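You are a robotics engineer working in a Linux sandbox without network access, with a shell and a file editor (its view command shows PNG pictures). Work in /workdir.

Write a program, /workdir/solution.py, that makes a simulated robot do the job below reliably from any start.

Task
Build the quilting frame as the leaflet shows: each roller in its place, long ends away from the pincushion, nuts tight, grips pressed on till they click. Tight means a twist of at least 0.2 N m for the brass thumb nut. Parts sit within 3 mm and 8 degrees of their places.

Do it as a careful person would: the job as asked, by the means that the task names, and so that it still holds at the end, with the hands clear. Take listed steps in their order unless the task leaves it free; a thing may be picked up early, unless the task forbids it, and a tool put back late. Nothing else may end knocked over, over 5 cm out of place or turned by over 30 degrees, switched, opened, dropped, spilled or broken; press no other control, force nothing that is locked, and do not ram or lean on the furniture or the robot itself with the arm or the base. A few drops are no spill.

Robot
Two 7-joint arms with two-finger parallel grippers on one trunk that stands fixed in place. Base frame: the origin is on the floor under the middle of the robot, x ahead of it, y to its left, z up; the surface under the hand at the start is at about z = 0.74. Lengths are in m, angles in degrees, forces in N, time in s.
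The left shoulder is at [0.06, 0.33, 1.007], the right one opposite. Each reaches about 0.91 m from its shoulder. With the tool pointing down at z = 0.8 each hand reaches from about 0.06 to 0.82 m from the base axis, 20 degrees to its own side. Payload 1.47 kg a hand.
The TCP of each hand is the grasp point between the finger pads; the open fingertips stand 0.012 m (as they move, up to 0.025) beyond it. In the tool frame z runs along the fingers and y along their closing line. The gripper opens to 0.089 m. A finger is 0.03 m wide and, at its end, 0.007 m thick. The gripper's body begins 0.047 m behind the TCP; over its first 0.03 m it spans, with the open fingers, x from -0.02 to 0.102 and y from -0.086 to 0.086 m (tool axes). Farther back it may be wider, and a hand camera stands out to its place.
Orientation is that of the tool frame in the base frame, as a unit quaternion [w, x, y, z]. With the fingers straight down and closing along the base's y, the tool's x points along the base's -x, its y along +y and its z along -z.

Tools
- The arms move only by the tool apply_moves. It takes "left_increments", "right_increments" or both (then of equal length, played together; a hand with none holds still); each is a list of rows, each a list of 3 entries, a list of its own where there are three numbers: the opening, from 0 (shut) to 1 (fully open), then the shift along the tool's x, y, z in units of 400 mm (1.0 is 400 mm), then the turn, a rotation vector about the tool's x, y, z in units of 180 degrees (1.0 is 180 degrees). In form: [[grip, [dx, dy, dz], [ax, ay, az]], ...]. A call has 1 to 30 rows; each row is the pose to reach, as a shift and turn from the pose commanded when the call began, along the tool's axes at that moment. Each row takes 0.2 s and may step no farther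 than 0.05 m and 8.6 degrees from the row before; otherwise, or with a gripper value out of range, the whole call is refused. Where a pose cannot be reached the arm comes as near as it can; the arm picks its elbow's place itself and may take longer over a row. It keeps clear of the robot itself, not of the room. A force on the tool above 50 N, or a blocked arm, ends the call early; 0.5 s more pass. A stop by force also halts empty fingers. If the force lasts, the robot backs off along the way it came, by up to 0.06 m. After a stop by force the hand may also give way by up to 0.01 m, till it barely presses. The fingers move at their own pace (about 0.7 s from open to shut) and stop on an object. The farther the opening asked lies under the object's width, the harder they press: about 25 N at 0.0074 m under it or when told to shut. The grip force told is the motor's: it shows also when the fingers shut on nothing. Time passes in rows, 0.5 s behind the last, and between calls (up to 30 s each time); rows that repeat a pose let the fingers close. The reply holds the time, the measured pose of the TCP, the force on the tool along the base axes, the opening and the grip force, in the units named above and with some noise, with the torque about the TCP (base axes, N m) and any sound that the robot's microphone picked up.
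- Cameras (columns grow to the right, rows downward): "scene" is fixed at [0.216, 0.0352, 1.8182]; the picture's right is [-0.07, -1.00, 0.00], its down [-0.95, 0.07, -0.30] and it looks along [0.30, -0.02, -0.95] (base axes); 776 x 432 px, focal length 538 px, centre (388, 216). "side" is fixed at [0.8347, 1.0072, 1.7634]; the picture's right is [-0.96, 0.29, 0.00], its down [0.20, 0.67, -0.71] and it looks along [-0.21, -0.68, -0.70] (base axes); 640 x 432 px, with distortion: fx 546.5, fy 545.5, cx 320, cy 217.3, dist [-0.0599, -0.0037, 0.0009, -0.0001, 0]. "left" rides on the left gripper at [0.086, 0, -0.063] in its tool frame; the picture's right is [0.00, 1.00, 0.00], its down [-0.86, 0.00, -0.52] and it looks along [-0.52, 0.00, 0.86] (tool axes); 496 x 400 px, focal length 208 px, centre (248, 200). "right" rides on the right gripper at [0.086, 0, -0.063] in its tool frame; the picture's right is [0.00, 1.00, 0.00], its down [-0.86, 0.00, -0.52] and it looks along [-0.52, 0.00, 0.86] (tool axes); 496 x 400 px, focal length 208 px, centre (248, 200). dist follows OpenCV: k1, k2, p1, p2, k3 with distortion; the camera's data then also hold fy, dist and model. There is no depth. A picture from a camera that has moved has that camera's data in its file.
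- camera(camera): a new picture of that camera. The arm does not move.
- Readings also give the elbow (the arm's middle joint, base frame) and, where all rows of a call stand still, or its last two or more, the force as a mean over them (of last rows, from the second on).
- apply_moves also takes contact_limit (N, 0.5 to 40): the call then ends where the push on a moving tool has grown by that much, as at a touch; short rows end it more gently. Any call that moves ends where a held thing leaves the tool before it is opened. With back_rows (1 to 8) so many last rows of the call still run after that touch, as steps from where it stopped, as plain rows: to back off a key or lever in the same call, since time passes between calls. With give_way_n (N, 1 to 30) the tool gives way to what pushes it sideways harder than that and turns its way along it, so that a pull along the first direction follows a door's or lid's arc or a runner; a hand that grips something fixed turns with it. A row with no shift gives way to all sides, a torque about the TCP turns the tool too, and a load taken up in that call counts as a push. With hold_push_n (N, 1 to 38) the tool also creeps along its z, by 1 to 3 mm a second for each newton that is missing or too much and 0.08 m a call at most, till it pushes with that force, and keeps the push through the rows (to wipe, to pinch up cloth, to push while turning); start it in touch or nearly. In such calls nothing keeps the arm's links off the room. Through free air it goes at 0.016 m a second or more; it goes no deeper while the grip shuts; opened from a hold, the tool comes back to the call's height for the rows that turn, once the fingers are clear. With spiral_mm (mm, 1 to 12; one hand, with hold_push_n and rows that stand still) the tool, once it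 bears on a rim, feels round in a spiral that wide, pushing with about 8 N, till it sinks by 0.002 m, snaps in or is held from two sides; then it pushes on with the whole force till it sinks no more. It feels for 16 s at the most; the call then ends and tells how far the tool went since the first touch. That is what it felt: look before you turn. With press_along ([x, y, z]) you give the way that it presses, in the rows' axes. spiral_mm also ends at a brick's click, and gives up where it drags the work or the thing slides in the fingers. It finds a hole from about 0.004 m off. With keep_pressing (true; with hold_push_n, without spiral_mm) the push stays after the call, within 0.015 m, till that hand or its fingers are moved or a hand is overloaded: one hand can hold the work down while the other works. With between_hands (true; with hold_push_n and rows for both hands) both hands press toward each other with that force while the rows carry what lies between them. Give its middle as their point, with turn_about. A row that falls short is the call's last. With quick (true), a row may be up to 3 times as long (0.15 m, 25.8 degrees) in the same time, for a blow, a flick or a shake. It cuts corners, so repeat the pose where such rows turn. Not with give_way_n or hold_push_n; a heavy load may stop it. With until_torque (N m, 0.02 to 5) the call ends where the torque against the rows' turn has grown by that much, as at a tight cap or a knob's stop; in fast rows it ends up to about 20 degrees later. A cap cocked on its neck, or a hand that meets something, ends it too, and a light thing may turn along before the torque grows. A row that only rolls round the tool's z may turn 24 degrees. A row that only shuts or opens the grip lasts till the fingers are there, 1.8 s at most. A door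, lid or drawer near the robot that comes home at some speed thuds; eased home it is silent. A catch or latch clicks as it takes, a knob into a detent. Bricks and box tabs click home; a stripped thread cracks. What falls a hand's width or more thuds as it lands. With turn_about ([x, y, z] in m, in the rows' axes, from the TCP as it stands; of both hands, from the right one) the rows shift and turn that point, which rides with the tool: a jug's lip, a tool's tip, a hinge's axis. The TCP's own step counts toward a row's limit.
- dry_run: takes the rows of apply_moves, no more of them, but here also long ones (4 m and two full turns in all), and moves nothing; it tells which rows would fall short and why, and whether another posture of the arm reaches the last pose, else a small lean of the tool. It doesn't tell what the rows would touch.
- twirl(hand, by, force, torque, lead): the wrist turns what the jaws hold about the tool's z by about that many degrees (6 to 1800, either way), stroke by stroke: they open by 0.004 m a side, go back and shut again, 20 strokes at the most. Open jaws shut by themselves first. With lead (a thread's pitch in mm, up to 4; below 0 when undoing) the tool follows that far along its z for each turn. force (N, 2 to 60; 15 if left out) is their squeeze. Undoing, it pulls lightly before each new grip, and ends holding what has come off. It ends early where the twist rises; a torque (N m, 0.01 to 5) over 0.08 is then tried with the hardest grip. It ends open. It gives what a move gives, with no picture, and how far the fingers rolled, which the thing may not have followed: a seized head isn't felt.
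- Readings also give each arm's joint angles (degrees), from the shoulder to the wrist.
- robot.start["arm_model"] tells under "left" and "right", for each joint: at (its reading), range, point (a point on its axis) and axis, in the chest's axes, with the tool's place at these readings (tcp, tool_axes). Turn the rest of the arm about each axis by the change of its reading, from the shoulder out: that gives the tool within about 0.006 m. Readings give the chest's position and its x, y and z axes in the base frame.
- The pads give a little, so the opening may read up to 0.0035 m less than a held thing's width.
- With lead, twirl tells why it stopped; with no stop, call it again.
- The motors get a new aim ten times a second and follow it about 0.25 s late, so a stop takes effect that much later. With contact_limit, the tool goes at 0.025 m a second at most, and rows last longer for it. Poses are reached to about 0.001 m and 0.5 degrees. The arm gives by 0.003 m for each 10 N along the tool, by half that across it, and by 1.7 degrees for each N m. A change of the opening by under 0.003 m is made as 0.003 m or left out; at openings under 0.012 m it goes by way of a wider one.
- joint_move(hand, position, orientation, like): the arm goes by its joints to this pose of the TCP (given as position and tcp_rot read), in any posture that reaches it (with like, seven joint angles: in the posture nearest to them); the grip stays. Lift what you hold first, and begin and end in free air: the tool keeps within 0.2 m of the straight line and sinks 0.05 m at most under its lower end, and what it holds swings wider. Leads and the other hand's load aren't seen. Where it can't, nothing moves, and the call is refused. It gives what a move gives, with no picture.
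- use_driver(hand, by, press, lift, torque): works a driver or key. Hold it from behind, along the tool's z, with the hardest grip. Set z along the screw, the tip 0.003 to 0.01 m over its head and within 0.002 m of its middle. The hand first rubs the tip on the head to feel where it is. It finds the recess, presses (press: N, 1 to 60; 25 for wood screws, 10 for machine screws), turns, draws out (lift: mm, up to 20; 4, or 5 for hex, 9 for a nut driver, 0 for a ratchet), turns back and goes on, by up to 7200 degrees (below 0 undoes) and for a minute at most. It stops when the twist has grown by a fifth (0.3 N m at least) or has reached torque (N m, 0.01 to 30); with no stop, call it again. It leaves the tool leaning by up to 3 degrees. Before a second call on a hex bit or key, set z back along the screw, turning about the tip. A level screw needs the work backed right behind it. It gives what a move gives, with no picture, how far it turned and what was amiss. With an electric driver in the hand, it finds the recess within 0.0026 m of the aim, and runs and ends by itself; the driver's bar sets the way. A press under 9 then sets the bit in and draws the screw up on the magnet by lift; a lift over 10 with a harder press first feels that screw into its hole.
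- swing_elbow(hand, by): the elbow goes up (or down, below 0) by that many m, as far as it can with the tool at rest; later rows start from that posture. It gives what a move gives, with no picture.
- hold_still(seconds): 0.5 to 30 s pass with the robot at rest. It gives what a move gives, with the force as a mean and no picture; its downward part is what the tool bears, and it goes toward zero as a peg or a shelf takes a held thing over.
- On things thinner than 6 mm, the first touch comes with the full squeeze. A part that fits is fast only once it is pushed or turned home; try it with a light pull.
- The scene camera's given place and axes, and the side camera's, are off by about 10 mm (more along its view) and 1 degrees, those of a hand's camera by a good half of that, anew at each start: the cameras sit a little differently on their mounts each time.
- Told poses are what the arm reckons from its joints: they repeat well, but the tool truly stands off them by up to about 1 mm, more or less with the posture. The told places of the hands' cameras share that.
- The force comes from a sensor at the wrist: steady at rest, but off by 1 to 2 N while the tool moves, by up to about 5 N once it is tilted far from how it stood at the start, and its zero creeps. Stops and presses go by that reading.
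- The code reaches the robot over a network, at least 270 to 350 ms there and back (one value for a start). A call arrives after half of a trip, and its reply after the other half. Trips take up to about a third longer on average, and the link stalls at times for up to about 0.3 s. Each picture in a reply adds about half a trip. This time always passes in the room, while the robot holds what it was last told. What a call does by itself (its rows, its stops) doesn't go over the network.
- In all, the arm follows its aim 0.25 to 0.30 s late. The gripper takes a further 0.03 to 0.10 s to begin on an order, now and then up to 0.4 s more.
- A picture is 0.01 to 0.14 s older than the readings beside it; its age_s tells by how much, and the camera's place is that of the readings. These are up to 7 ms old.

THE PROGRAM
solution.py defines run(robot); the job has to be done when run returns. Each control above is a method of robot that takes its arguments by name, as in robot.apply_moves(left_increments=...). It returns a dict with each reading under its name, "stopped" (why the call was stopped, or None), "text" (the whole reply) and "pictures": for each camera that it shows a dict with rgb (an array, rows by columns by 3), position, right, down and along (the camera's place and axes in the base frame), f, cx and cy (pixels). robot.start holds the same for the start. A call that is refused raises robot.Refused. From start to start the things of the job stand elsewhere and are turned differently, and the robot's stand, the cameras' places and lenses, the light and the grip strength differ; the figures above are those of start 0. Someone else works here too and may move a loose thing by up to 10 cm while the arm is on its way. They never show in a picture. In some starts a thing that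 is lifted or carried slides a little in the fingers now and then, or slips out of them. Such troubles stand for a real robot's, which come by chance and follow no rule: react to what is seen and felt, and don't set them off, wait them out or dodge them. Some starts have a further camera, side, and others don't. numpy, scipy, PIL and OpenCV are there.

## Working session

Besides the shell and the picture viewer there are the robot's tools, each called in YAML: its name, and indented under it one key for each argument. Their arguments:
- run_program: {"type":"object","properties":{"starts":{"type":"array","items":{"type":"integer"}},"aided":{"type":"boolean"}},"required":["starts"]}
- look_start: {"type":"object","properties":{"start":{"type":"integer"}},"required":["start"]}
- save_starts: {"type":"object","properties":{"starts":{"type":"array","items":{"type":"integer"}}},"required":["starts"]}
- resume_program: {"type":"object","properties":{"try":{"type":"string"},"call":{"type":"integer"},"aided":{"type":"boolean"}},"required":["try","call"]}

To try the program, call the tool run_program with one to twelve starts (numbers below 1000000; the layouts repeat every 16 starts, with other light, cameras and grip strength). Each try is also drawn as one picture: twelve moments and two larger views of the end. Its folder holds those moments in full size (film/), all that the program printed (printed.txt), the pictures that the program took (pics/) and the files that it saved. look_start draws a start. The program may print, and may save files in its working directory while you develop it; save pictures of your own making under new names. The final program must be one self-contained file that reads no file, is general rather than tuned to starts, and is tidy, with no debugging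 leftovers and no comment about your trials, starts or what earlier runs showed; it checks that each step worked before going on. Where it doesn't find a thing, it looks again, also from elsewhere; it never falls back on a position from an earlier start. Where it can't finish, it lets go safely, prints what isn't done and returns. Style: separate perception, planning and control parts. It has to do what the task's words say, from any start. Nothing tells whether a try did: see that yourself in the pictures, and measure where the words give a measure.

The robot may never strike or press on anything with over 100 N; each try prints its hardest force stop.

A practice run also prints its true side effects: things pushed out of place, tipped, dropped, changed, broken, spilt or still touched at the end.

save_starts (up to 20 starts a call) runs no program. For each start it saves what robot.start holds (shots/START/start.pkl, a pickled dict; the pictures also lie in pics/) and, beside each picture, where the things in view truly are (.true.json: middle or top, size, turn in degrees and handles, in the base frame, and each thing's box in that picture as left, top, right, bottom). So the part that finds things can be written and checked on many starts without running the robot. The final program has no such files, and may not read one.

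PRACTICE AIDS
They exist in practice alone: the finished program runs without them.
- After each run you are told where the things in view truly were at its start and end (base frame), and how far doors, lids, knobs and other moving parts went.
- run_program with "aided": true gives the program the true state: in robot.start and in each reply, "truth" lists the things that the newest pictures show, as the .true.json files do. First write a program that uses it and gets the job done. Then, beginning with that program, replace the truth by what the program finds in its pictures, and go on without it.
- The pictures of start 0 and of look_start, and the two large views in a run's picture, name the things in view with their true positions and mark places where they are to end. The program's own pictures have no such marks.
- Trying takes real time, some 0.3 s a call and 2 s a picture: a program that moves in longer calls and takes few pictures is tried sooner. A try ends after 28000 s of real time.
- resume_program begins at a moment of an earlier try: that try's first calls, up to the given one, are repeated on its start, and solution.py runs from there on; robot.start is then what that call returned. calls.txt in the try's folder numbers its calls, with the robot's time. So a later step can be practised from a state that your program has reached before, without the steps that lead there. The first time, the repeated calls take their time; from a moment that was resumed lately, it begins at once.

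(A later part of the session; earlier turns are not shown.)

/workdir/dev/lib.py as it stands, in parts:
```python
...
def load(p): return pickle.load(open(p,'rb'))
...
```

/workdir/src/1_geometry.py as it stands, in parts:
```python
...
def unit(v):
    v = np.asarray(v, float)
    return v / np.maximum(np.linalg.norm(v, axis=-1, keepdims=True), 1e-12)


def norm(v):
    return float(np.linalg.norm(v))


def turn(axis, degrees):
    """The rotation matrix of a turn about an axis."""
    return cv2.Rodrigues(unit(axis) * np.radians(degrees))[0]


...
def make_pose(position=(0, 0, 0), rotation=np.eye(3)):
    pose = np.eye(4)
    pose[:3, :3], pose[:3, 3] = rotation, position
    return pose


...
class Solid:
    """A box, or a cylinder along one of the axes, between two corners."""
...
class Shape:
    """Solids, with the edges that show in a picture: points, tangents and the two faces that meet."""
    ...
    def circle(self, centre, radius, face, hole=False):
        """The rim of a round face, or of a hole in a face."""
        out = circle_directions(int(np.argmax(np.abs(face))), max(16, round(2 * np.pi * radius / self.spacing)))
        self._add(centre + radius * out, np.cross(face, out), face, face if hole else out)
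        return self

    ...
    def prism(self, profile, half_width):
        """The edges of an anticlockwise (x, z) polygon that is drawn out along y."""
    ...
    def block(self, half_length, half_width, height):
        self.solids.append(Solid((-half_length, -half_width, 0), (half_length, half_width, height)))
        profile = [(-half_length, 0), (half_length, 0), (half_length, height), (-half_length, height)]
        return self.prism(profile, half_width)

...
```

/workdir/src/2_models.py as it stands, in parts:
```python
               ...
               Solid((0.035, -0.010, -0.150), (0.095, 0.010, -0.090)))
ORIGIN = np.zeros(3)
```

View /workdir/pics/t.png

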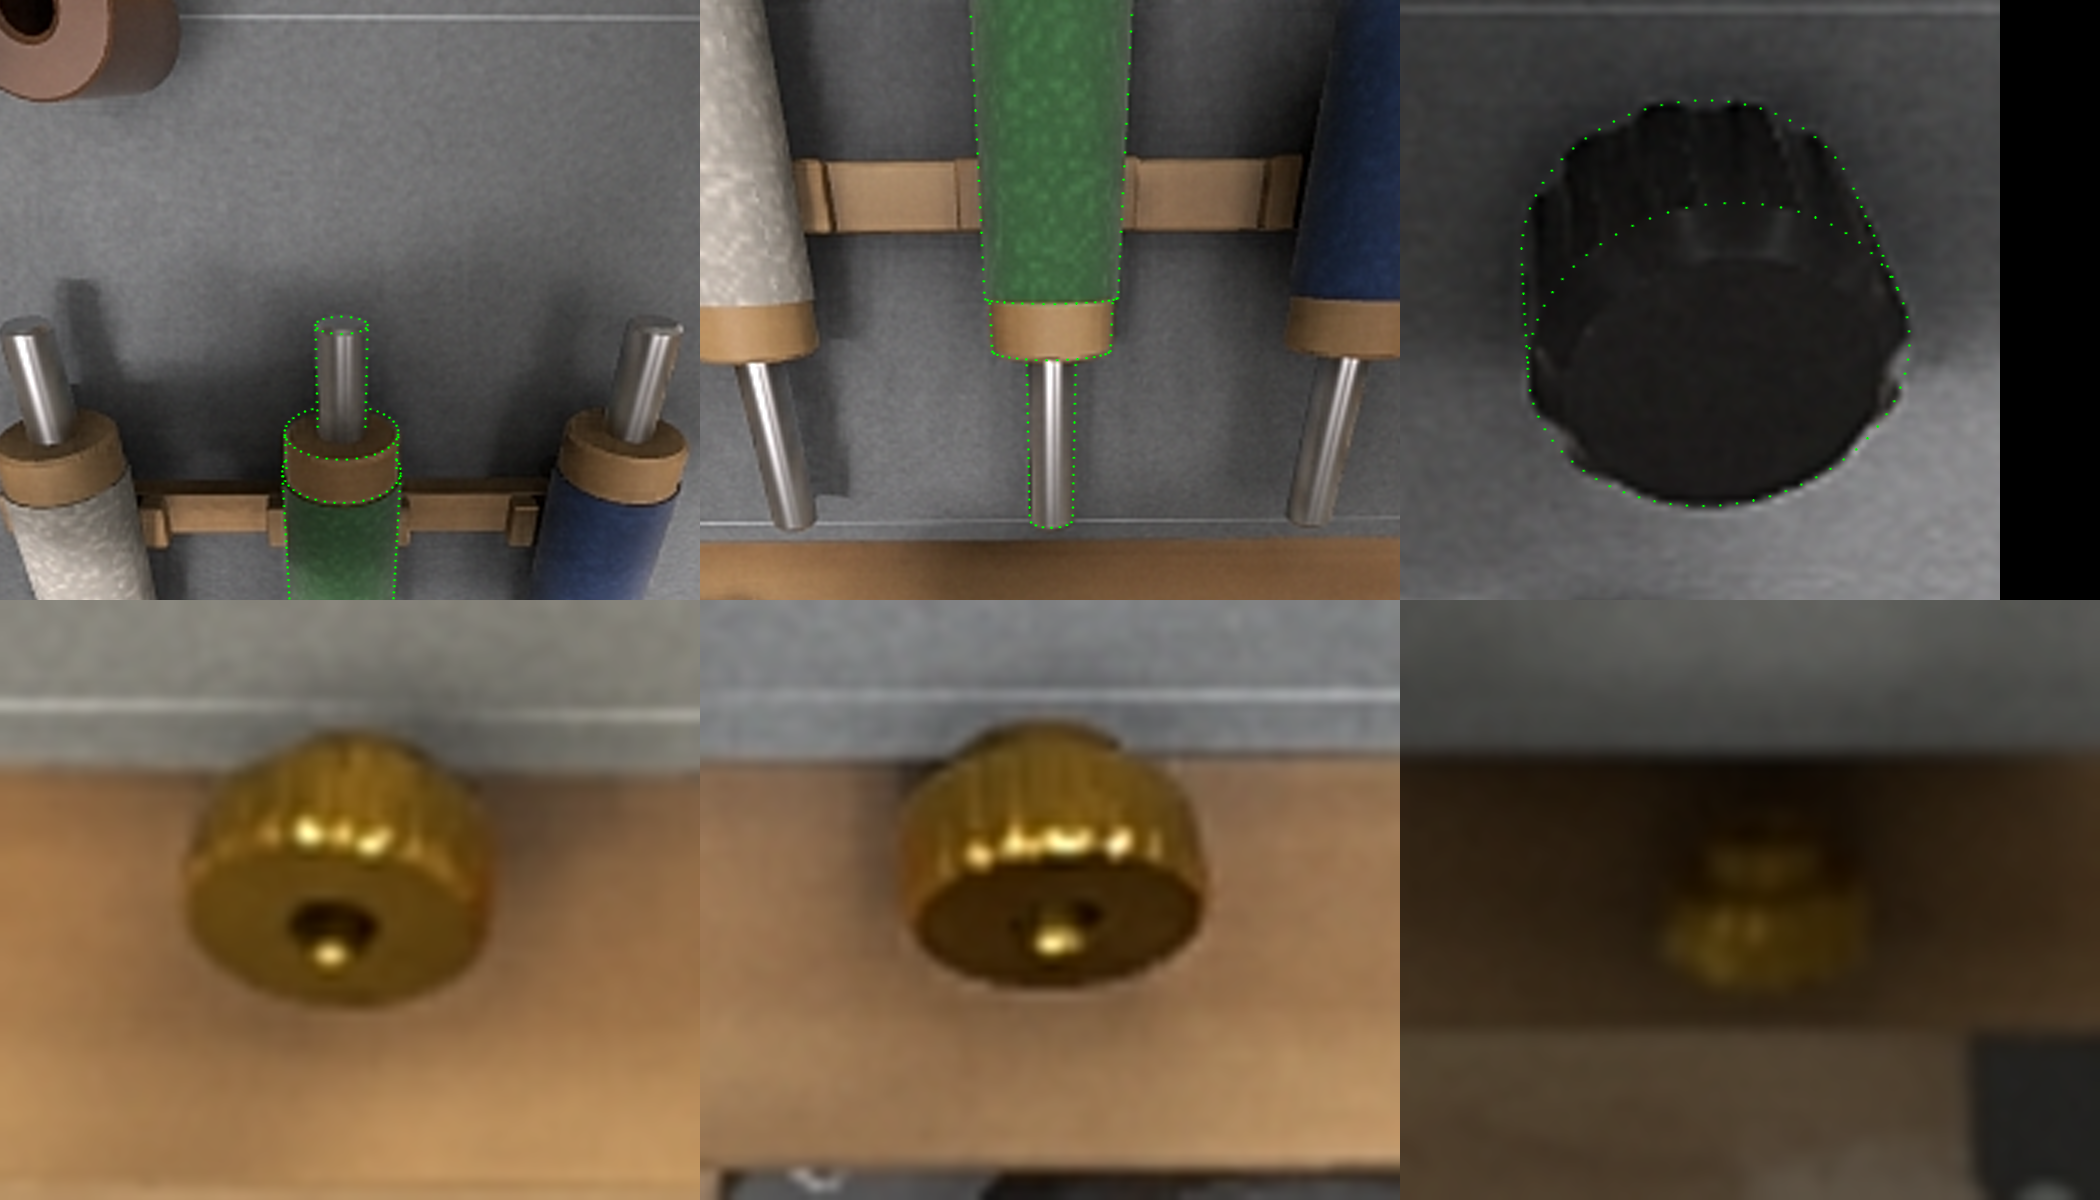

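```bash
cd /workdir; python3 - <<'EOF'
s=open('src/2_models.py').read()
s=s[:s.index("ORIGIN = np.zeros(3)")]
s+='''ORIGIN = np.zeros(3)

TABLE, MAT = 0.740, 0.746  # heights of the two surfaces that loose parts lie on
BOARD, LEG, CHEEK, BAR, NUT, GRIP = 0.018, 0.040, 0.034, 0.012, 0.015, 0.020  # heights of the parts
STUD_TOP = 0.122
# The base's frame: its origin is under the board's middle, and x points away from the ring.
STUD_X, STUD_Y = (-0.080, 0.140), 0.0782
RING_X = -0.130
NOTCH_PITCH, NOTCH = 0.046, 0.012
AXLE_Z = BOARD + LEG + CHEEK - NOTCH + 0.005
SHORT_END, LONG_END = 0.1225, 0.1365  # from the middle of a roller's body
GRIP_SOCKET = 0.014


def base_shape():
    shape = Shape(0.003).block(0.160, 0.095, BOARD)
    # The board's lower edges merge with its shadow.
    shape.edges = shape.edges[shape.edges[:, 0, 2] > 0.001]
    for x, y in itertools.product(STUD_X, (STUD_Y, -STUD_Y)):
        shape.rod(np.array([x, y, 0]), 2, BOARD, STUD_TOP, 0.0028, (False, False))
    return shape.circle(np.array([RING_X, 0, BOARD + 0.0043]), 0.0252, Z)


def cheek_shape():
    ends = [0.0925] + [x + d for x in (NOTCH_PITCH, 0, -NOTCH_PITCH) for d in (NOTCH / 2, -NOTCH / 2)] + [-0.0925]
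    teeth = list(zip(ends[::2], ends[1::2]))
    top = [p for a, b in teeth for p in ((a, CHEEK - NOTCH), (a, CHEEK), (b, CHEEK), (b, CHEEK - NOTCH))]
    shape = Shape().prism([(-0.0925, 0), (0.0925, 0)] + top[1:-1], 0.010)
    shape.solids = [Solid((-0.0925, -0.010, 0), (0.0925, 0.010, CHEEK - NOTCH))]
    shape.solids += [Solid((a, -0.010, 0), (b, 0.010, CHEEK)) for a, b in teeth]
    return bored(shape, (STUD_Y, -STUD_Y), CHEEK, 0.0033)


def bored(shape, places, height, radius):
    for x in places:
        shape.circle(x * X + height * Z, radius, Z, hole=True).circle(x * X, radius, -Z, hole=True)
    return shape


def roller_shape():
    shape = Shape(0.003).rod(ORIGIN, 0, -0.089, 0.089, 0.013)
    shape.rod(ORIGIN, 0, -0.0987, -0.089, 0.012, (True, False)).rod(ORIGIN, 0, 0.089, 0.0987, 0.012, (False, True))
    return shape.rod(ORIGIN, 0, -SHORT_END, -0.0987, 0.005, (True, False)).rod(ORIGIN, 0, 0.0987, LONG_END, 0.005, (False, True))


def pincushion_shape():
    shape = Shape(0.0015).rod(ORIGIN, 2, 0, 0.020, 0.020)
    shape.solids += [Solid((-r, -r, 0.019), (r, r, z), 2) for r, z in ((0.018, 0.027), (0.014, 0.033), (0.008, 0.037))]
    return shape


SHAPES = {
    "base": base_shape(),
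    "leg": bored(Shape(0.0012).rod(ORIGIN, 2, 0, LEG, 0.0108), [0], LEG, 0.0036),
    "cheek": cheek_shape(),
    "roller": roller_shape(),
    "bar": bored(Shape().block(0.0925, 0.010, BAR), (STUD_Y, -STUD_Y), BAR, 0.0033),
    "nut": bored(Shape(0.0012).rod(ORIGIN, 2, 0.005, NUT, 0.0125).rod(ORIGIN, 2, 0, 0.005, 0.008, (True, False)), [0], NUT, 0.0034),
    "grip": Shape(0.0015).rod(ORIGIN, 2, 0, 0.018, 0.0158).circle(ORIGIN, 0.005, -Z, hole=True),
    "pincushion": pincushion_shape(),
}
'''
open('src/2_models.py','w').write(s)
EOF
cat > src/5_kinematics.py <<'EOF'


# ======================================================================================
# Planning
# ======================================================================================

def spin_y(a):
    c, s, o = np.cos(a), np.sin(a), np.zeros_like(a)
    return np.moveaxis(np.array([[c, o, s], [o, o + 1, o], [-s, o, c]]), (0, 1), (-2, -1))


def spin_z(a):
    c, s, o = np.cos(a), np.sin(a), np.zeros_like(a)
    return np.moveaxis(np.array([[c, -s, o], [s, c, o], [o, o, o + 1]]), (0, 1), (-2, -1))


def tool_rotation(toward, tilt=0):
    """Fingers down, the camera on the side of a heading, and the fingers leaning that way by tilt."""
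    return turn(Z, toward) @ turn(Y, -tilt) @ np.diag([1.0, -1, -1])


class Kinematics:
    """One arm: its joints turn about z, y, z, y, z, y, z of an arm that stands straight up."""

    def __init__(self, start, side):
        model = start["arm_model"][side]
        self.outward = 1 if side == "left" else -1
        self.limits = np.array(model["range"])
        points, axes = np.array(model["point"] + [model["tcp"]]), unit(model["axis"])
        tool = np.array(model["tool_axes"]).T
        for k, reading in enumerate(model["at"]):
            back = turn(axes[k], -reading)
            points[k:], axes[k:], tool = (points[k:] - points[k]) @ back.T + points[k], axes[k:] @ back.T, back @ tool
        self.signs = np.round(axes[:, 1] + axes[:, 2])
        self.shoulder = points[0] + start["chest position"]
        self.upper, self.fore, self.hand = (points[[3, 5, 7]] - points[[0, 3, 5]]) * (1, 0, 1)
        self.flange = np.round(tool)

    def _frames(self, joints):
        q = np.moveaxis(np.radians(joints) * self.signs, -1, 0)
        upper = spin_z(q[0]) @ spin_y(q[1]) @ spin_z(q[2])
        fore = upper @ spin_y(q[3])
        hand = fore @ spin_z(q[4]) @ spin_y(q[5])
        elbow = self.shoulder + upper @ self.upper
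        return elbow, fore, elbow + fore @ self.fore, hand, spin_z(q[6])

    def forward(self, joints):
        _, _, wrist, hand, roll = self._frames(joints)
        return make_pose(wrist + hand @ self.hand, hand @ roll @ self.flange)

    def spheres(self, joints):
        """Centres and radii of balls that cover the elbow, the forearm and the wrist."""
        elbow, fore, wrist, hand, _ = self._frames(joints)
        side, along = self.outward * fore[..., 1], fore[..., 2]
        centres = [elbow, elbow + 0.075 * side, wrist - 0.24 * along + 0.05 * side, wrist - 0.13 * along,
                   wrist + 0.04 * hand[..., 1], wrist - 0.04 * hand[..., 1], wrist + hand @ (self.hand * X)]
        return np.stack(centres, -2), np.array([0.065, 0.055, 0.055, 0.055, 0.052, 0.052, 0.055])

    def postures(self, pose, margin=5):
        """Joint angles that reach a pose, one set for every degree of the last joint that has any."""
        roll = np.radians(np.arange(-170.0, 170.1))
        hand = pose[:3, :3] @ self.flange.T @ spin_z(-roll)
        span = pose[:3, 3] - hand @ self.hand - self.shoulder
        a, b = norm(self.upper), norm(self.fore)
        bend = ((span ** 2).sum(1) - a * a - b * b) / (2 * a * b)
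        ok = np.abs(bend) < np.cos(np.radians(14))
        roll, hand, span = roll[ok], hand[ok], span[ok]
        elbow = np.arccos(bend[ok]) + np.arctan2(*self.upper[::2]) - np.arctan2(*self.fore[::2])
        in_fore = spin_y(-elbow) @ self.upper + self.fore
        line = unit(span)
        cos_b, sin_b = unit(in_fore)[:, 2:], np.abs(unit(in_fore)[:, :1])
        skew = (hand[..., 1] * line).sum(1, keepdims=True)
        first = unit(hand[..., 1] - skew * line)
        cos_s = -cos_b * skew / np.maximum(sin_b * np.sqrt(np.maximum(1 - skew ** 2, 0)), 1e-9)
        sin_s = np.sqrt(np.maximum(1 - cos_s ** 2, 0))
        found = []
        for side in (1, -1):
            z = cos_b * line + sin_b * (cos_s * first + side * sin_s * np.cross(line, first))
            x = (span - in_fore[:, 2:] * z) / in_fore[:, :1]
            fore = np.stack([x, np.cross(z, x), z], -1)
            u, w = fore @ spin_y(-elbow), fore.transpose(0, 2, 1) @ hand
            for s in (1, -1):
                q = [np.arctan2(s * u[:, 1, 2], s * u[:, 0, 2]), s * np.arccos(np.clip(u[:, 2, 2], -1, 1)),
                     np.arctan2(s * u[:, 2, 1], -s * u[:, 2, 0]), elbow,
                     np.arctan2(-w[:, 0, 1], w[:, 1, 1]), np.arctan2(-w[:, 2, 0], w[:, 2, 2]), roll]
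                found.append(np.degrees(q).T[np.abs(cos_s[:, 0]) < 1] * self.signs)
        found = np.concatenate(found)
        return found[np.all((found > self.limits[:, 0] + margin) & (found < self.limits[:, 1] - margin), 1)]
EOF
cat > /tmp/k.py <<'EOF'
exec(open('dev/lib.py').read())
d=load('shots/0/start.pkl')
for side in ('left','right'):
    K=Kinematics(d,side); print(K.signs,K.upper,K.fore,K.hand,K.shoulder)
    T=K.forward(np.array(d[side+'_joint angles'])); print(T[:3,3],d[side+'_position'])
    t=time.time(); Q=K.postures(T); t=time.time()-t; print(len(Q),t,max(max(gap(K.forward(q),T)) for q in Q))
    print(Q[np.argmin(np.abs(Q-d[side+'_joint angles']).sum(1))],d[side+'_joint angles'])
c,r=K.spheres(np.array([27.8,-22.3,-8.7,120.7,-3.4,81.5,-159.8])); print(c[:,1]-r)
print(len(K.postures(make_pose((0.76,-0.3,0.85),tool_rotation(0)))))
EOF
python3 /tmp/k.py
```

```text
[-1.  1. -1.  1. -1.  1. -1.] [0.052 0.    0.293] [-0.078 -0.     0.343] [-0.076  0.     0.247] [0.06  0.33  1.007]
[0.443 0.135 1.063] [0.4431, 0.1347, 1.0631]
253 0.0007169246673583984 1.2240111477036074e-13
[  40.778   -9.843  -12.511  111.502   -2.167   78.091 -151.   ] [42.2, -9.9, -13.8, 111.5, -2.4, 78.1, -150.8]
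[1. 1. 1. 1. 1. 1. 1.] [0.053 0.    0.293] [-0.077 -0.     0.342] [-0.076  0.     0.247] [ 0.06  -0.33   1.007]
[ 0.417 -0.199  1.074] [0.4171, -0.1993, 1.0734]
338 0.0006690025329589844 7.115800051791002e-14
[  34.735  -19.673  -12.2    118.702   -3.994   80.492 -156.   ] [35.1, -19.7, -12.5, 118.7, -4.1, 80.5, -155.9]
[-0.431 -0.492 -0.434 -0.349 -0.264 -0.339 -0.278]
127
```

```bash
cd /workdir; ls -la . src dev runs | head -100; wc -l src/*.py
```

```text
.:
total 40
drwxr-xr-x  8 agent agent 4096 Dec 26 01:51 .
drwxr-xr-x 22 root  root  4096 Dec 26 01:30 ..
drwxr-xr-x  2 agent agent 4096 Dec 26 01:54 dev
drwxr-xr-x  2 agent agent 4096 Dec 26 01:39 pics
drwxr-xr-x 16 agent agent 4096 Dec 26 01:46 runs
drwxr-xr-x 18 agent agent 4096 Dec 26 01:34 shots
-rw-r--r--  1 agent agent 5594 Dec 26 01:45 solution.py
drwxr-xr-x  2 agent agent 4096 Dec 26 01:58 src
drwxr-xr-x  3 agent agent 4096 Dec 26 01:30 start0

dev:
total 56
drwxr-xr-x 2 agent agent 4096 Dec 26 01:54 .
drwxr-xr-x 8 agent agent 4096 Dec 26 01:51 ..
-rw-r--r-- 1 agent agent 1607 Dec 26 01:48 ba.pkl
-rw-r--r-- 1 agent agent 2516 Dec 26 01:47 ba.py
-rw-r--r-- 1 agent agent 2268 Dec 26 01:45 base0.py
-rw-r--r-- 1 agent agent 3317 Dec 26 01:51 fing.py
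-rw-r--r-- 1 agent agent 1607 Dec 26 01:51 fx.pkl
-rw-r--r-- 1 agent agent  670 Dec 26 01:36 geo.py
-rw-r--r-- 1 agent agent 1603 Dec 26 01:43 kin0.py
-rw-r--r-- 1 agent agent 1236 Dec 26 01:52 lib.py
-rw-r--r-- 1 agent agent 4707 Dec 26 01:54 meas.py
-rw-r--r-- 1 agent agent  509 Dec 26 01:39 mont.py
-rw-r--r-- 1 agent agent 2919 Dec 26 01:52 mounts.pkl

runs:
total 64
drwxr-xr-x 16 agent agent 4096 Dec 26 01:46 .
drwxr-xr-x  8 agent agent 4096 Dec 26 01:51 ..
drwxr-xr-x  4 agent agent 4096 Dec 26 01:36 002_start0
drwxr-xr-x  4 agent agent 4096 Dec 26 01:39 003_start0
drwxr-xr-x  4 agent agent 4096 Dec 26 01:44 004_start13
drwxr-xr-x  4 agent agent 4096 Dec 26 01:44 004_start3
drwxr-xr-x  4 agent agent 4096 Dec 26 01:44 004_start5
drwxr-xr-x  4 agent agent 4096 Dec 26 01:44 004_start7
drwxr-xr-x  4 agent agent 4096 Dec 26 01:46 005_start1
drwxr-xr-x  4 agent agent 4096 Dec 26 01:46 005_start10
drwxr-xr-x  4 agent agent 4096 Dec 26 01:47 005_start13
drwxr-xr-x  4 agent agent 4096 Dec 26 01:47 005_start3
drwxr-xr-x  4 agent agent 4096 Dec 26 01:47 005_start4
drwxr-xr-x  4 agent agent 4096 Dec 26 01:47 005_start5
drwxr-xr-x  4 agent agent 4096 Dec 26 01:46 005_start7
drwxr-xr-x  4 agent agent 4096 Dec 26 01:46 005_start8

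src:
total 48
drwxr-xr-x 2 agent agent 4096 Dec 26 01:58 .
drwxr-xr-x 8 agent agent 4096 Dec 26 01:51 ..
-rw-r--r-- 1 agent agent 9201 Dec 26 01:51 1_geometry.py
-rw-r--r-- 1 agent agent 4509 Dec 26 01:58 2_models.py
-rw-r--r-- 1 agent agent 9344 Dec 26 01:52 3_perception.py
-rw-r--r-- 1 agent agent 4622 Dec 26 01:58 5_kinematics.py
  229 src/1_geometry.py
   94 src/2_models.py
  182 src/3_perception.py
   88 src/5_kinematics.py
  593 total
```

```bash
cd /workdir; cat src/1_geometry.py src/2_models.py
```

```text
"""Builds the quilting frame: legs, cheeks, rollers, top bars, nuts, grips and pincushion.

The file has five parts: geometry, the models of the parts and the hand, perception (pictures to
poses), planning (poses to grasps and arm postures) and control (moves and the steps of the job).
Lengths are in metres, angles in degrees, and poses are 4 x 4 matrices in the robot's base frame.
"""
import itertools
from dataclasses import dataclass, field

import cv2
import numpy as np
from scipy import ndimage
from scipy.spatial.transform import Rotation

cv2.setNumThreads(1)

# ======================================================================================
# Geometry
# ======================================================================================

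X, Y, Z = np.eye(3)


def unit(v):
    v = np.asarray(v, float)
    return v / np.maximum(np.linalg.norm(v, axis=-1, keepdims=True), 1e-12)


def norm(v):
    return float(np.linalg.norm(v))


def turn(axis, degrees):
    """The rotation matrix of a turn about an axis."""
    return cv2.Rodrigues(unit(axis) * np.radians(degrees))[0]


def turn_vector(rotation):
    return Rotation.from_matrix(rotation).as_rotvec(degrees=True)


def angle_between(a, b):
    return float(np.degrees(np.arccos(np.clip(unit(a) @ unit(b), -1, 1))))


def shortest_turn(a, b):
    """The smallest rotation that takes the direction a to b."""
    axis = np.cross(a, b)
    if norm(axis) < 1e-9:
        axis = np.cross(a, X if abs(unit(a)[0]) < 0.9 else Y)
    return turn(axis, angle_between(a, b))


def heading(v):
    return float(np.degrees(np.arctan2(v[1], v[0])))


def wrap(degrees):
    return (degrees + 180) % 360 - 180


def make_pose(position=(0, 0, 0), rotation=np.eye(3)):
    pose = np.eye(4)
    pose[:3, :3], pose[:3, 3] = rotation, position
    return pose


def inverse(pose):
    return make_pose(-pose[:3, :3].T @ pose[:3, 3], pose[:3, :3].T)


def carry(pose, points):
    """Points given in the frame of a pose, expressed in that pose's parent frame."""
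    return np.asarray(points, float) @ pose[:3, :3].T + pose[:3, 3]


def shifted(pose, shift):
    return make_pose(pose[:3, 3] + shift, pose[:3, :3])


def turned(pose, rotation, about):
    return make_pose(about + rotation @ (pose[:3, 3] - about), rotation @ pose[:3, :3])


def between(a, b, share):
    """The pose at a share of the straight way from a to b."""
    twist = turn_vector(b[:3, :3] @ a[:3, :3].T)
    return make_pose(a[:3, 3] + share * (b[:3, 3] - a[:3, 3]), turn(twist, share * norm(twist)) @ a[:3, :3])


def gap(a, b):
    """The distance and the angle between two poses."""
    return norm(a[:3, 3] - b[:3, 3]), norm(turn_vector(a[:3, :3].T @ b[:3, :3]))


class Solid:
    """A box, or a cylinder along one of the axes, between two corners."""

    def __init__(self, low, high, axis=None):
        self.centre = (np.array(low, float) + high) / 2
        self.half = np.abs(np.array(high, float) - low) / 2
        self.axis = axis
        self.across = [i for i in range(3) if i != axis]

    def distance(self, points):
        """Signed distance from the surface."""
        d = points - self.centre
        if self.axis is None:
            q = np.abs(d) - self.half
        else:
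            radial = np.hypot(d[..., self.across[0]], d[..., self.across[1]]) - self.half[self.across[0]]
            q = np.stack([radial, np.abs(d[..., self.axis]) - self.half[self.axis]], -1)
        return np.linalg.norm(np.maximum(q, 0), axis=-1) + np.minimum(q.max(-1), 0)

    def hides(self, eye, points, skin=0.0004):
        """Whether the solid, less a thin skin, stands between the eye and each point."""
        o, d, half = eye - self.centre, points - eye + 1e-12, self.half - skin
        slabs = np.sort([(-half - o) / d, (half - o) / d], axis=0)
        near, far = slabs[0].max(-1), slabs[1].min(-1)
        if self.axis is not None:
            o, d = o[self.across], d[:, self.across]
            a, b = (d * d).sum(-1), d @ o
            root = np.sqrt(np.maximum(b * b - a * (o @ o - half[self.across[0]] ** 2), 0))
            near, far = np.maximum(near, (-b - root) / a), np.minimum(far, (-b + root) / a)
        return (near < far) & (near < 1) & (far > 0)

    def corners(self):
        """Points whose convex hull is the solid."""
        if self.axis is None:
            return self.centre + self.half * np.array(list(itertools.product((-1, 1), repeat=3)))
        ring = circle_directions(self.axis, 20)
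        return self.centre + self.half * np.r_[ring + np.eye(3)[self.axis], ring - np.eye(3)[self.axis]]

    def skin(self, spacing):
        """Points spread over the surface."""
        grid = [np.linspace(-1, 1, max(2, int(np.ceil(2 * h / spacing)) + 1)) for h in self.half]
        p = np.stack(np.meshgrid(*grid), -1).reshape(-1, 3)
        p = p[np.abs(p).max(1) == 1]
        if self.axis is not None:
            p[:, self.across] /= np.maximum(1, np.linalg.norm(p[:, self.across], axis=1, keepdims=True))
        return self.centre + self.half * p


def circle_directions(axis, count):
    a = np.linspace(0, 2 * np.pi, count, endpoint=False)
    return np.roll(np.c_[np.zeros(count), np.cos(a), np.sin(a)], axis, 1)


class Shape:
    """Solids, with the edges that show in a picture: points, tangents and the two faces that meet."""

    def __init__(self, spacing=0.002):
        self.spacing = spacing
        self.solids, self.flanks = [], []
        self.edges = np.zeros((0, 4, 3))

    def _add(self, *columns):
        self.edges = np.r_[self.edges, np.stack(np.broadcast_arrays(*columns), 1)]

    def _along(self, a, b, spacing=None):
        count = max(1, round(norm(np.subtract(b, a)) / (spacing or self.spacing)))
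        return a + np.subtract(b, a) * (np.arange(count)[:, None] + 0.5) / count

    def line(self, a, b, face, other_face):
        self._add(self._along(np.array(a, float), b), unit(np.subtract(b, a)), face, other_face)
        return self

    def circle(self, centre, radius, face, hole=False):
        """The rim of a round face, or of a hole in a face."""
        out = circle_directions(int(np.argmax(np.abs(face))), max(16, round(2 * np.pi * radius / self.spacing)))
        self._add(centre + radius * out, np.cross(face, out), face, face if hole else out)
        return self

    def rod(self, centre, axis, start, end, radius, rims=(True, True), spacing=None):
        """A cylinder along a coordinate axis, from start to end on that axis."""
        along = np.eye(3)[axis]
        a, b = centre + along * start, centre + along * end
        self.solids.append(Solid(a - radius * (1 - along), b + radius * (1 - along), axis))
        self.flanks.append((self._along(a, b, spacing), along, radius))
        for point, face, shown in zip((a, b), (-along, along), rims):
            if shown:
                self.circle(point, radius, face)
        return self

    def prism(self, profile, half_width):
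        """The edges of an anticlockwise (x, z) polygon that is drawn out along y."""
        corners = [np.array([x, 0, z]) for x, z in profile]
        sides = list(zip(corners, corners[1:] + corners[:1]))
        faces = [unit(np.cross(Y, b - a)) for a, b in sides]
        for k, (a, b) in enumerate(sides):
            self.line(a - half_width * Y, a + half_width * Y, faces[k], faces[k - 1])
            for side in (Y, -Y):
                self.line(a + half_width * side, b + half_width * side, faces[k], side)
        return self

    def block(self, half_length, half_width, height):
        self.solids.append(Solid((-half_length, -half_width, 0), (half_length, half_width, height)))
        profile = [(-half_length, 0), (half_length, 0), (half_length, height), (-half_length, height)]
        return self.prism(profile, half_width)

    def outline(self, eye):
        """The points and tangents of the edges that can be seen from an eye in the shape's frame."""
        points, tangents, face, other_face = self.edges.transpose(1, 0, 2)
        sight = unit(eye - points)
        facing = np.maximum((sight * face).sum(1), (sight * other_face).sum(1)) > 0.03
        points, tangents = [points[facing]], [tangents[facing]]
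        for spine, along, radius in self.flanks:
            toward = eye - spine[0] - along * ((eye - spine[0]) @ along)
            c = radius / max(norm(toward), 1e-9)
            if c < 0.7:
                for side in (1, -1):
                    out = c * unit(toward) + side * np.sqrt(1 - c * c) * np.cross(along, unit(toward))
                    points.append(spine + radius * out)
                    tangents.append(np.tile(side * along, (len(spine), 1)))
        points, tangents = np.concatenate(points), np.concatenate(tangents)
        seen = ~self.hides(eye, points)
        return points[seen], tangents[seen]

    def hides(self, eye, points, skin=0.0004):
        hidden = np.zeros(len(points), bool)
        for solid in self.solids:
            hidden |= solid.hides(eye, points, skin)
        return hidden

    def distance(self, points):
        return np.min([solid.distance(points) for solid in self.solids], axis=0)

    def corners(self):
        return np.concatenate([solid.corners() for solid in self.solids])


# ======================================================================================
# Models of the hand and of the parts
# ======================================================================================

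FULL_OPENING = 0.0888
TOLD_MOUNT = make_pose((0.086, 0, -0.063), turn(Y, -31.12) @ turn(Z, 90))
# Straight stretches of the outline of one open finger, in mm in the tool frame.
FINGER_LINES = (((-12.46, 43.54, -23), (-12.46, 43.54, 6)), ((-9, 43.86, 10.06), (10.5, 43.86, 10.06)),
                ((16.07, 47, 9.66), (16.07, 50.3, 9.66)), ((17.27, 50.14, 8.5), (17.27, 50.14, -3.5)),
                ((10.11, 56.46, -8), (10.11, 56.46, -24)))


def tip_length(opening):
    """How far the fingertips stand beyond the TCP: they swing on parallel links."""
    return np.sqrt(0.055 ** 2 - (opening / 2 - 0.009) ** 2) - 0.031


def finger_solids(opening):
    """Pads, fingers and links of both sides, in the tool frame."""
    y, z = opening / 2, tip_length(opening)
    one_side = (((-0.016, y, z - 0.017), (0.016, y + 0.007, z)),
                ((-0.016, y, z - 0.040), (0.016, y + 0.012, z - 0.017)),
                ((-0.019, y + 0.001, z - 0.055), (0.019, y + 0.027, z - 0.038)),
                ((-0.020, max(0, y - 0.02), -0.085), (0.020, max(0.062, y + 0.042), z - 0.055)))
    return [Solid(np.multiply(low, (1, s, 1)), np.multiply(high, (1, s, 1))) for low, high in one_side for s in (1, -1)]


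PALM_SOLIDS = (Solid((-0.039, -0.062, -0.150), (0.039, 0.062, -0.080)),
               Solid((-0.046, -0.046, -0.300), (0.046, 0.046, -0.150), 2),
               Solid((0.066, -0.020, -0.090), (0.106, 0.020, -0.045)),
               Solid((0.035, -0.010, -0.150), (0.095, 0.010, -0.090)))
ORIGIN = np.zeros(3)

TABLE, MAT = 0.740, 0.746  # heights of the two surfaces that loose parts lie on
BOARD, LEG, CHEEK, BAR, NUT, GRIP = 0.018, 0.040, 0.034, 0.012, 0.015, 0.020  # heights of the parts
STUD_TOP = 0.122
# The base's frame: its origin is under the board's middle, and x points away from the ring.
STUD_X, STUD_Y = (-0.080, 0.140), 0.0782
RING_X = -0.130
NOTCH_PITCH, NOTCH = 0.046, 0.012
AXLE_Z = BOARD + LEG + CHEEK - NOTCH + 0.005
SHORT_END, LONG_END = 0.1225, 0.1365  # from the middle of a roller's body
GRIP_SOCKET = 0.014


def base_shape():
    shape = Shape(0.003).block(0.160, 0.095, BOARD)
    # The board's lower edges merge with its shadow.
    shape.edges = shape.edges[shape.edges[:, 0, 2] > 0.001]
    for x, y in itertools.product(STUD_X, (STUD_Y, -STUD_Y)):
        shape.rod(np.array([x, y, 0]), 2, BOARD, STUD_TOP, 0.0028, (False, False))
    return shape.circle(np.array([RING_X, 0, BOARD + 0.0043]), 0.0252, Z)


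def cheek_shape():
    ends = [0.0925] + [x + d for x in (NOTCH_PITCH, 0, -NOTCH_PITCH) for d in (NOTCH / 2, -NOTCH / 2)] + [-0.0925]
    teeth = list(zip(ends[::2], ends[1::2]))
    top = [p for a, b in teeth for p in ((a, CHEEK - NOTCH), (a, CHEEK), (b, CHEEK), (b, CHEEK - NOTCH))]
    shape = Shape().prism([(-0.0925, 0), (0.0925, 0)] + top[1:-1], 0.010)
    shape.solids = [Solid((-0.0925, -0.010, 0), (0.0925, 0.010, CHEEK - NOTCH))]
    shape.solids += [Solid((a, -0.010, 0), (b, 0.010, CHEEK)) for a, b in teeth]
    return bored(shape, (STUD_Y, -STUD_Y), CHEEK, 0.0033)


def bored(shape, places, height, radius):
    for x in places:
        shape.circle(x * X + height * Z, radius, Z, hole=True).circle(x * X, radius, -Z, hole=True)
    return shape


def roller_shape():
    shape = Shape(0.003).rod(ORIGIN, 0, -0.089, 0.089, 0.013)
    shape.rod(ORIGIN, 0, -0.0987, -0.089, 0.012, (True, False)).rod(ORIGIN, 0, 0.089, 0.0987, 0.012, (False, True))
    return shape.rod(ORIGIN, 0, -SHORT_END, -0.0987, 0.005, (True, False)).rod(ORIGIN, 0, 0.0987, LONG_END, 0.005, (False, True))


def pincushion_shape():
    shape = Shape(0.0015).rod(ORIGIN, 2, 0, 0.020, 0.020)
    shape.solids += [Solid((-r, -r, 0.019), (r, r, z), 2) for r, z in ((0.018, 0.027), (0.014, 0.033), (0.008, 0.037))]
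    return shape


SHAPES = {
    "base": base_shape(),
    "leg": bored(Shape(0.0012).rod(ORIGIN, 2, 0, LEG, 0.0108), [0], LEG, 0.0036),
    "cheek": cheek_shape(),
    "roller": roller_shape(),
    "bar": bored(Shape().block(0.0925, 0.010, BAR), (STUD_Y, -STUD_Y), BAR, 0.0033),
    "nut": bored(Shape(0.0012).rod(ORIGIN, 2, 0.005, NUT, 0.0125).rod(ORIGIN, 2, 0, 0.005, 0.008, (True, False)), [0], NUT, 0.0034),
    "grip": Shape(0.0015).rod(ORIGIN, 2, 0, 0.018, 0.0158).circle(ORIGIN, 0.005, -Z, hole=True),
    "pincushion": pincushion_shape(),
}
```

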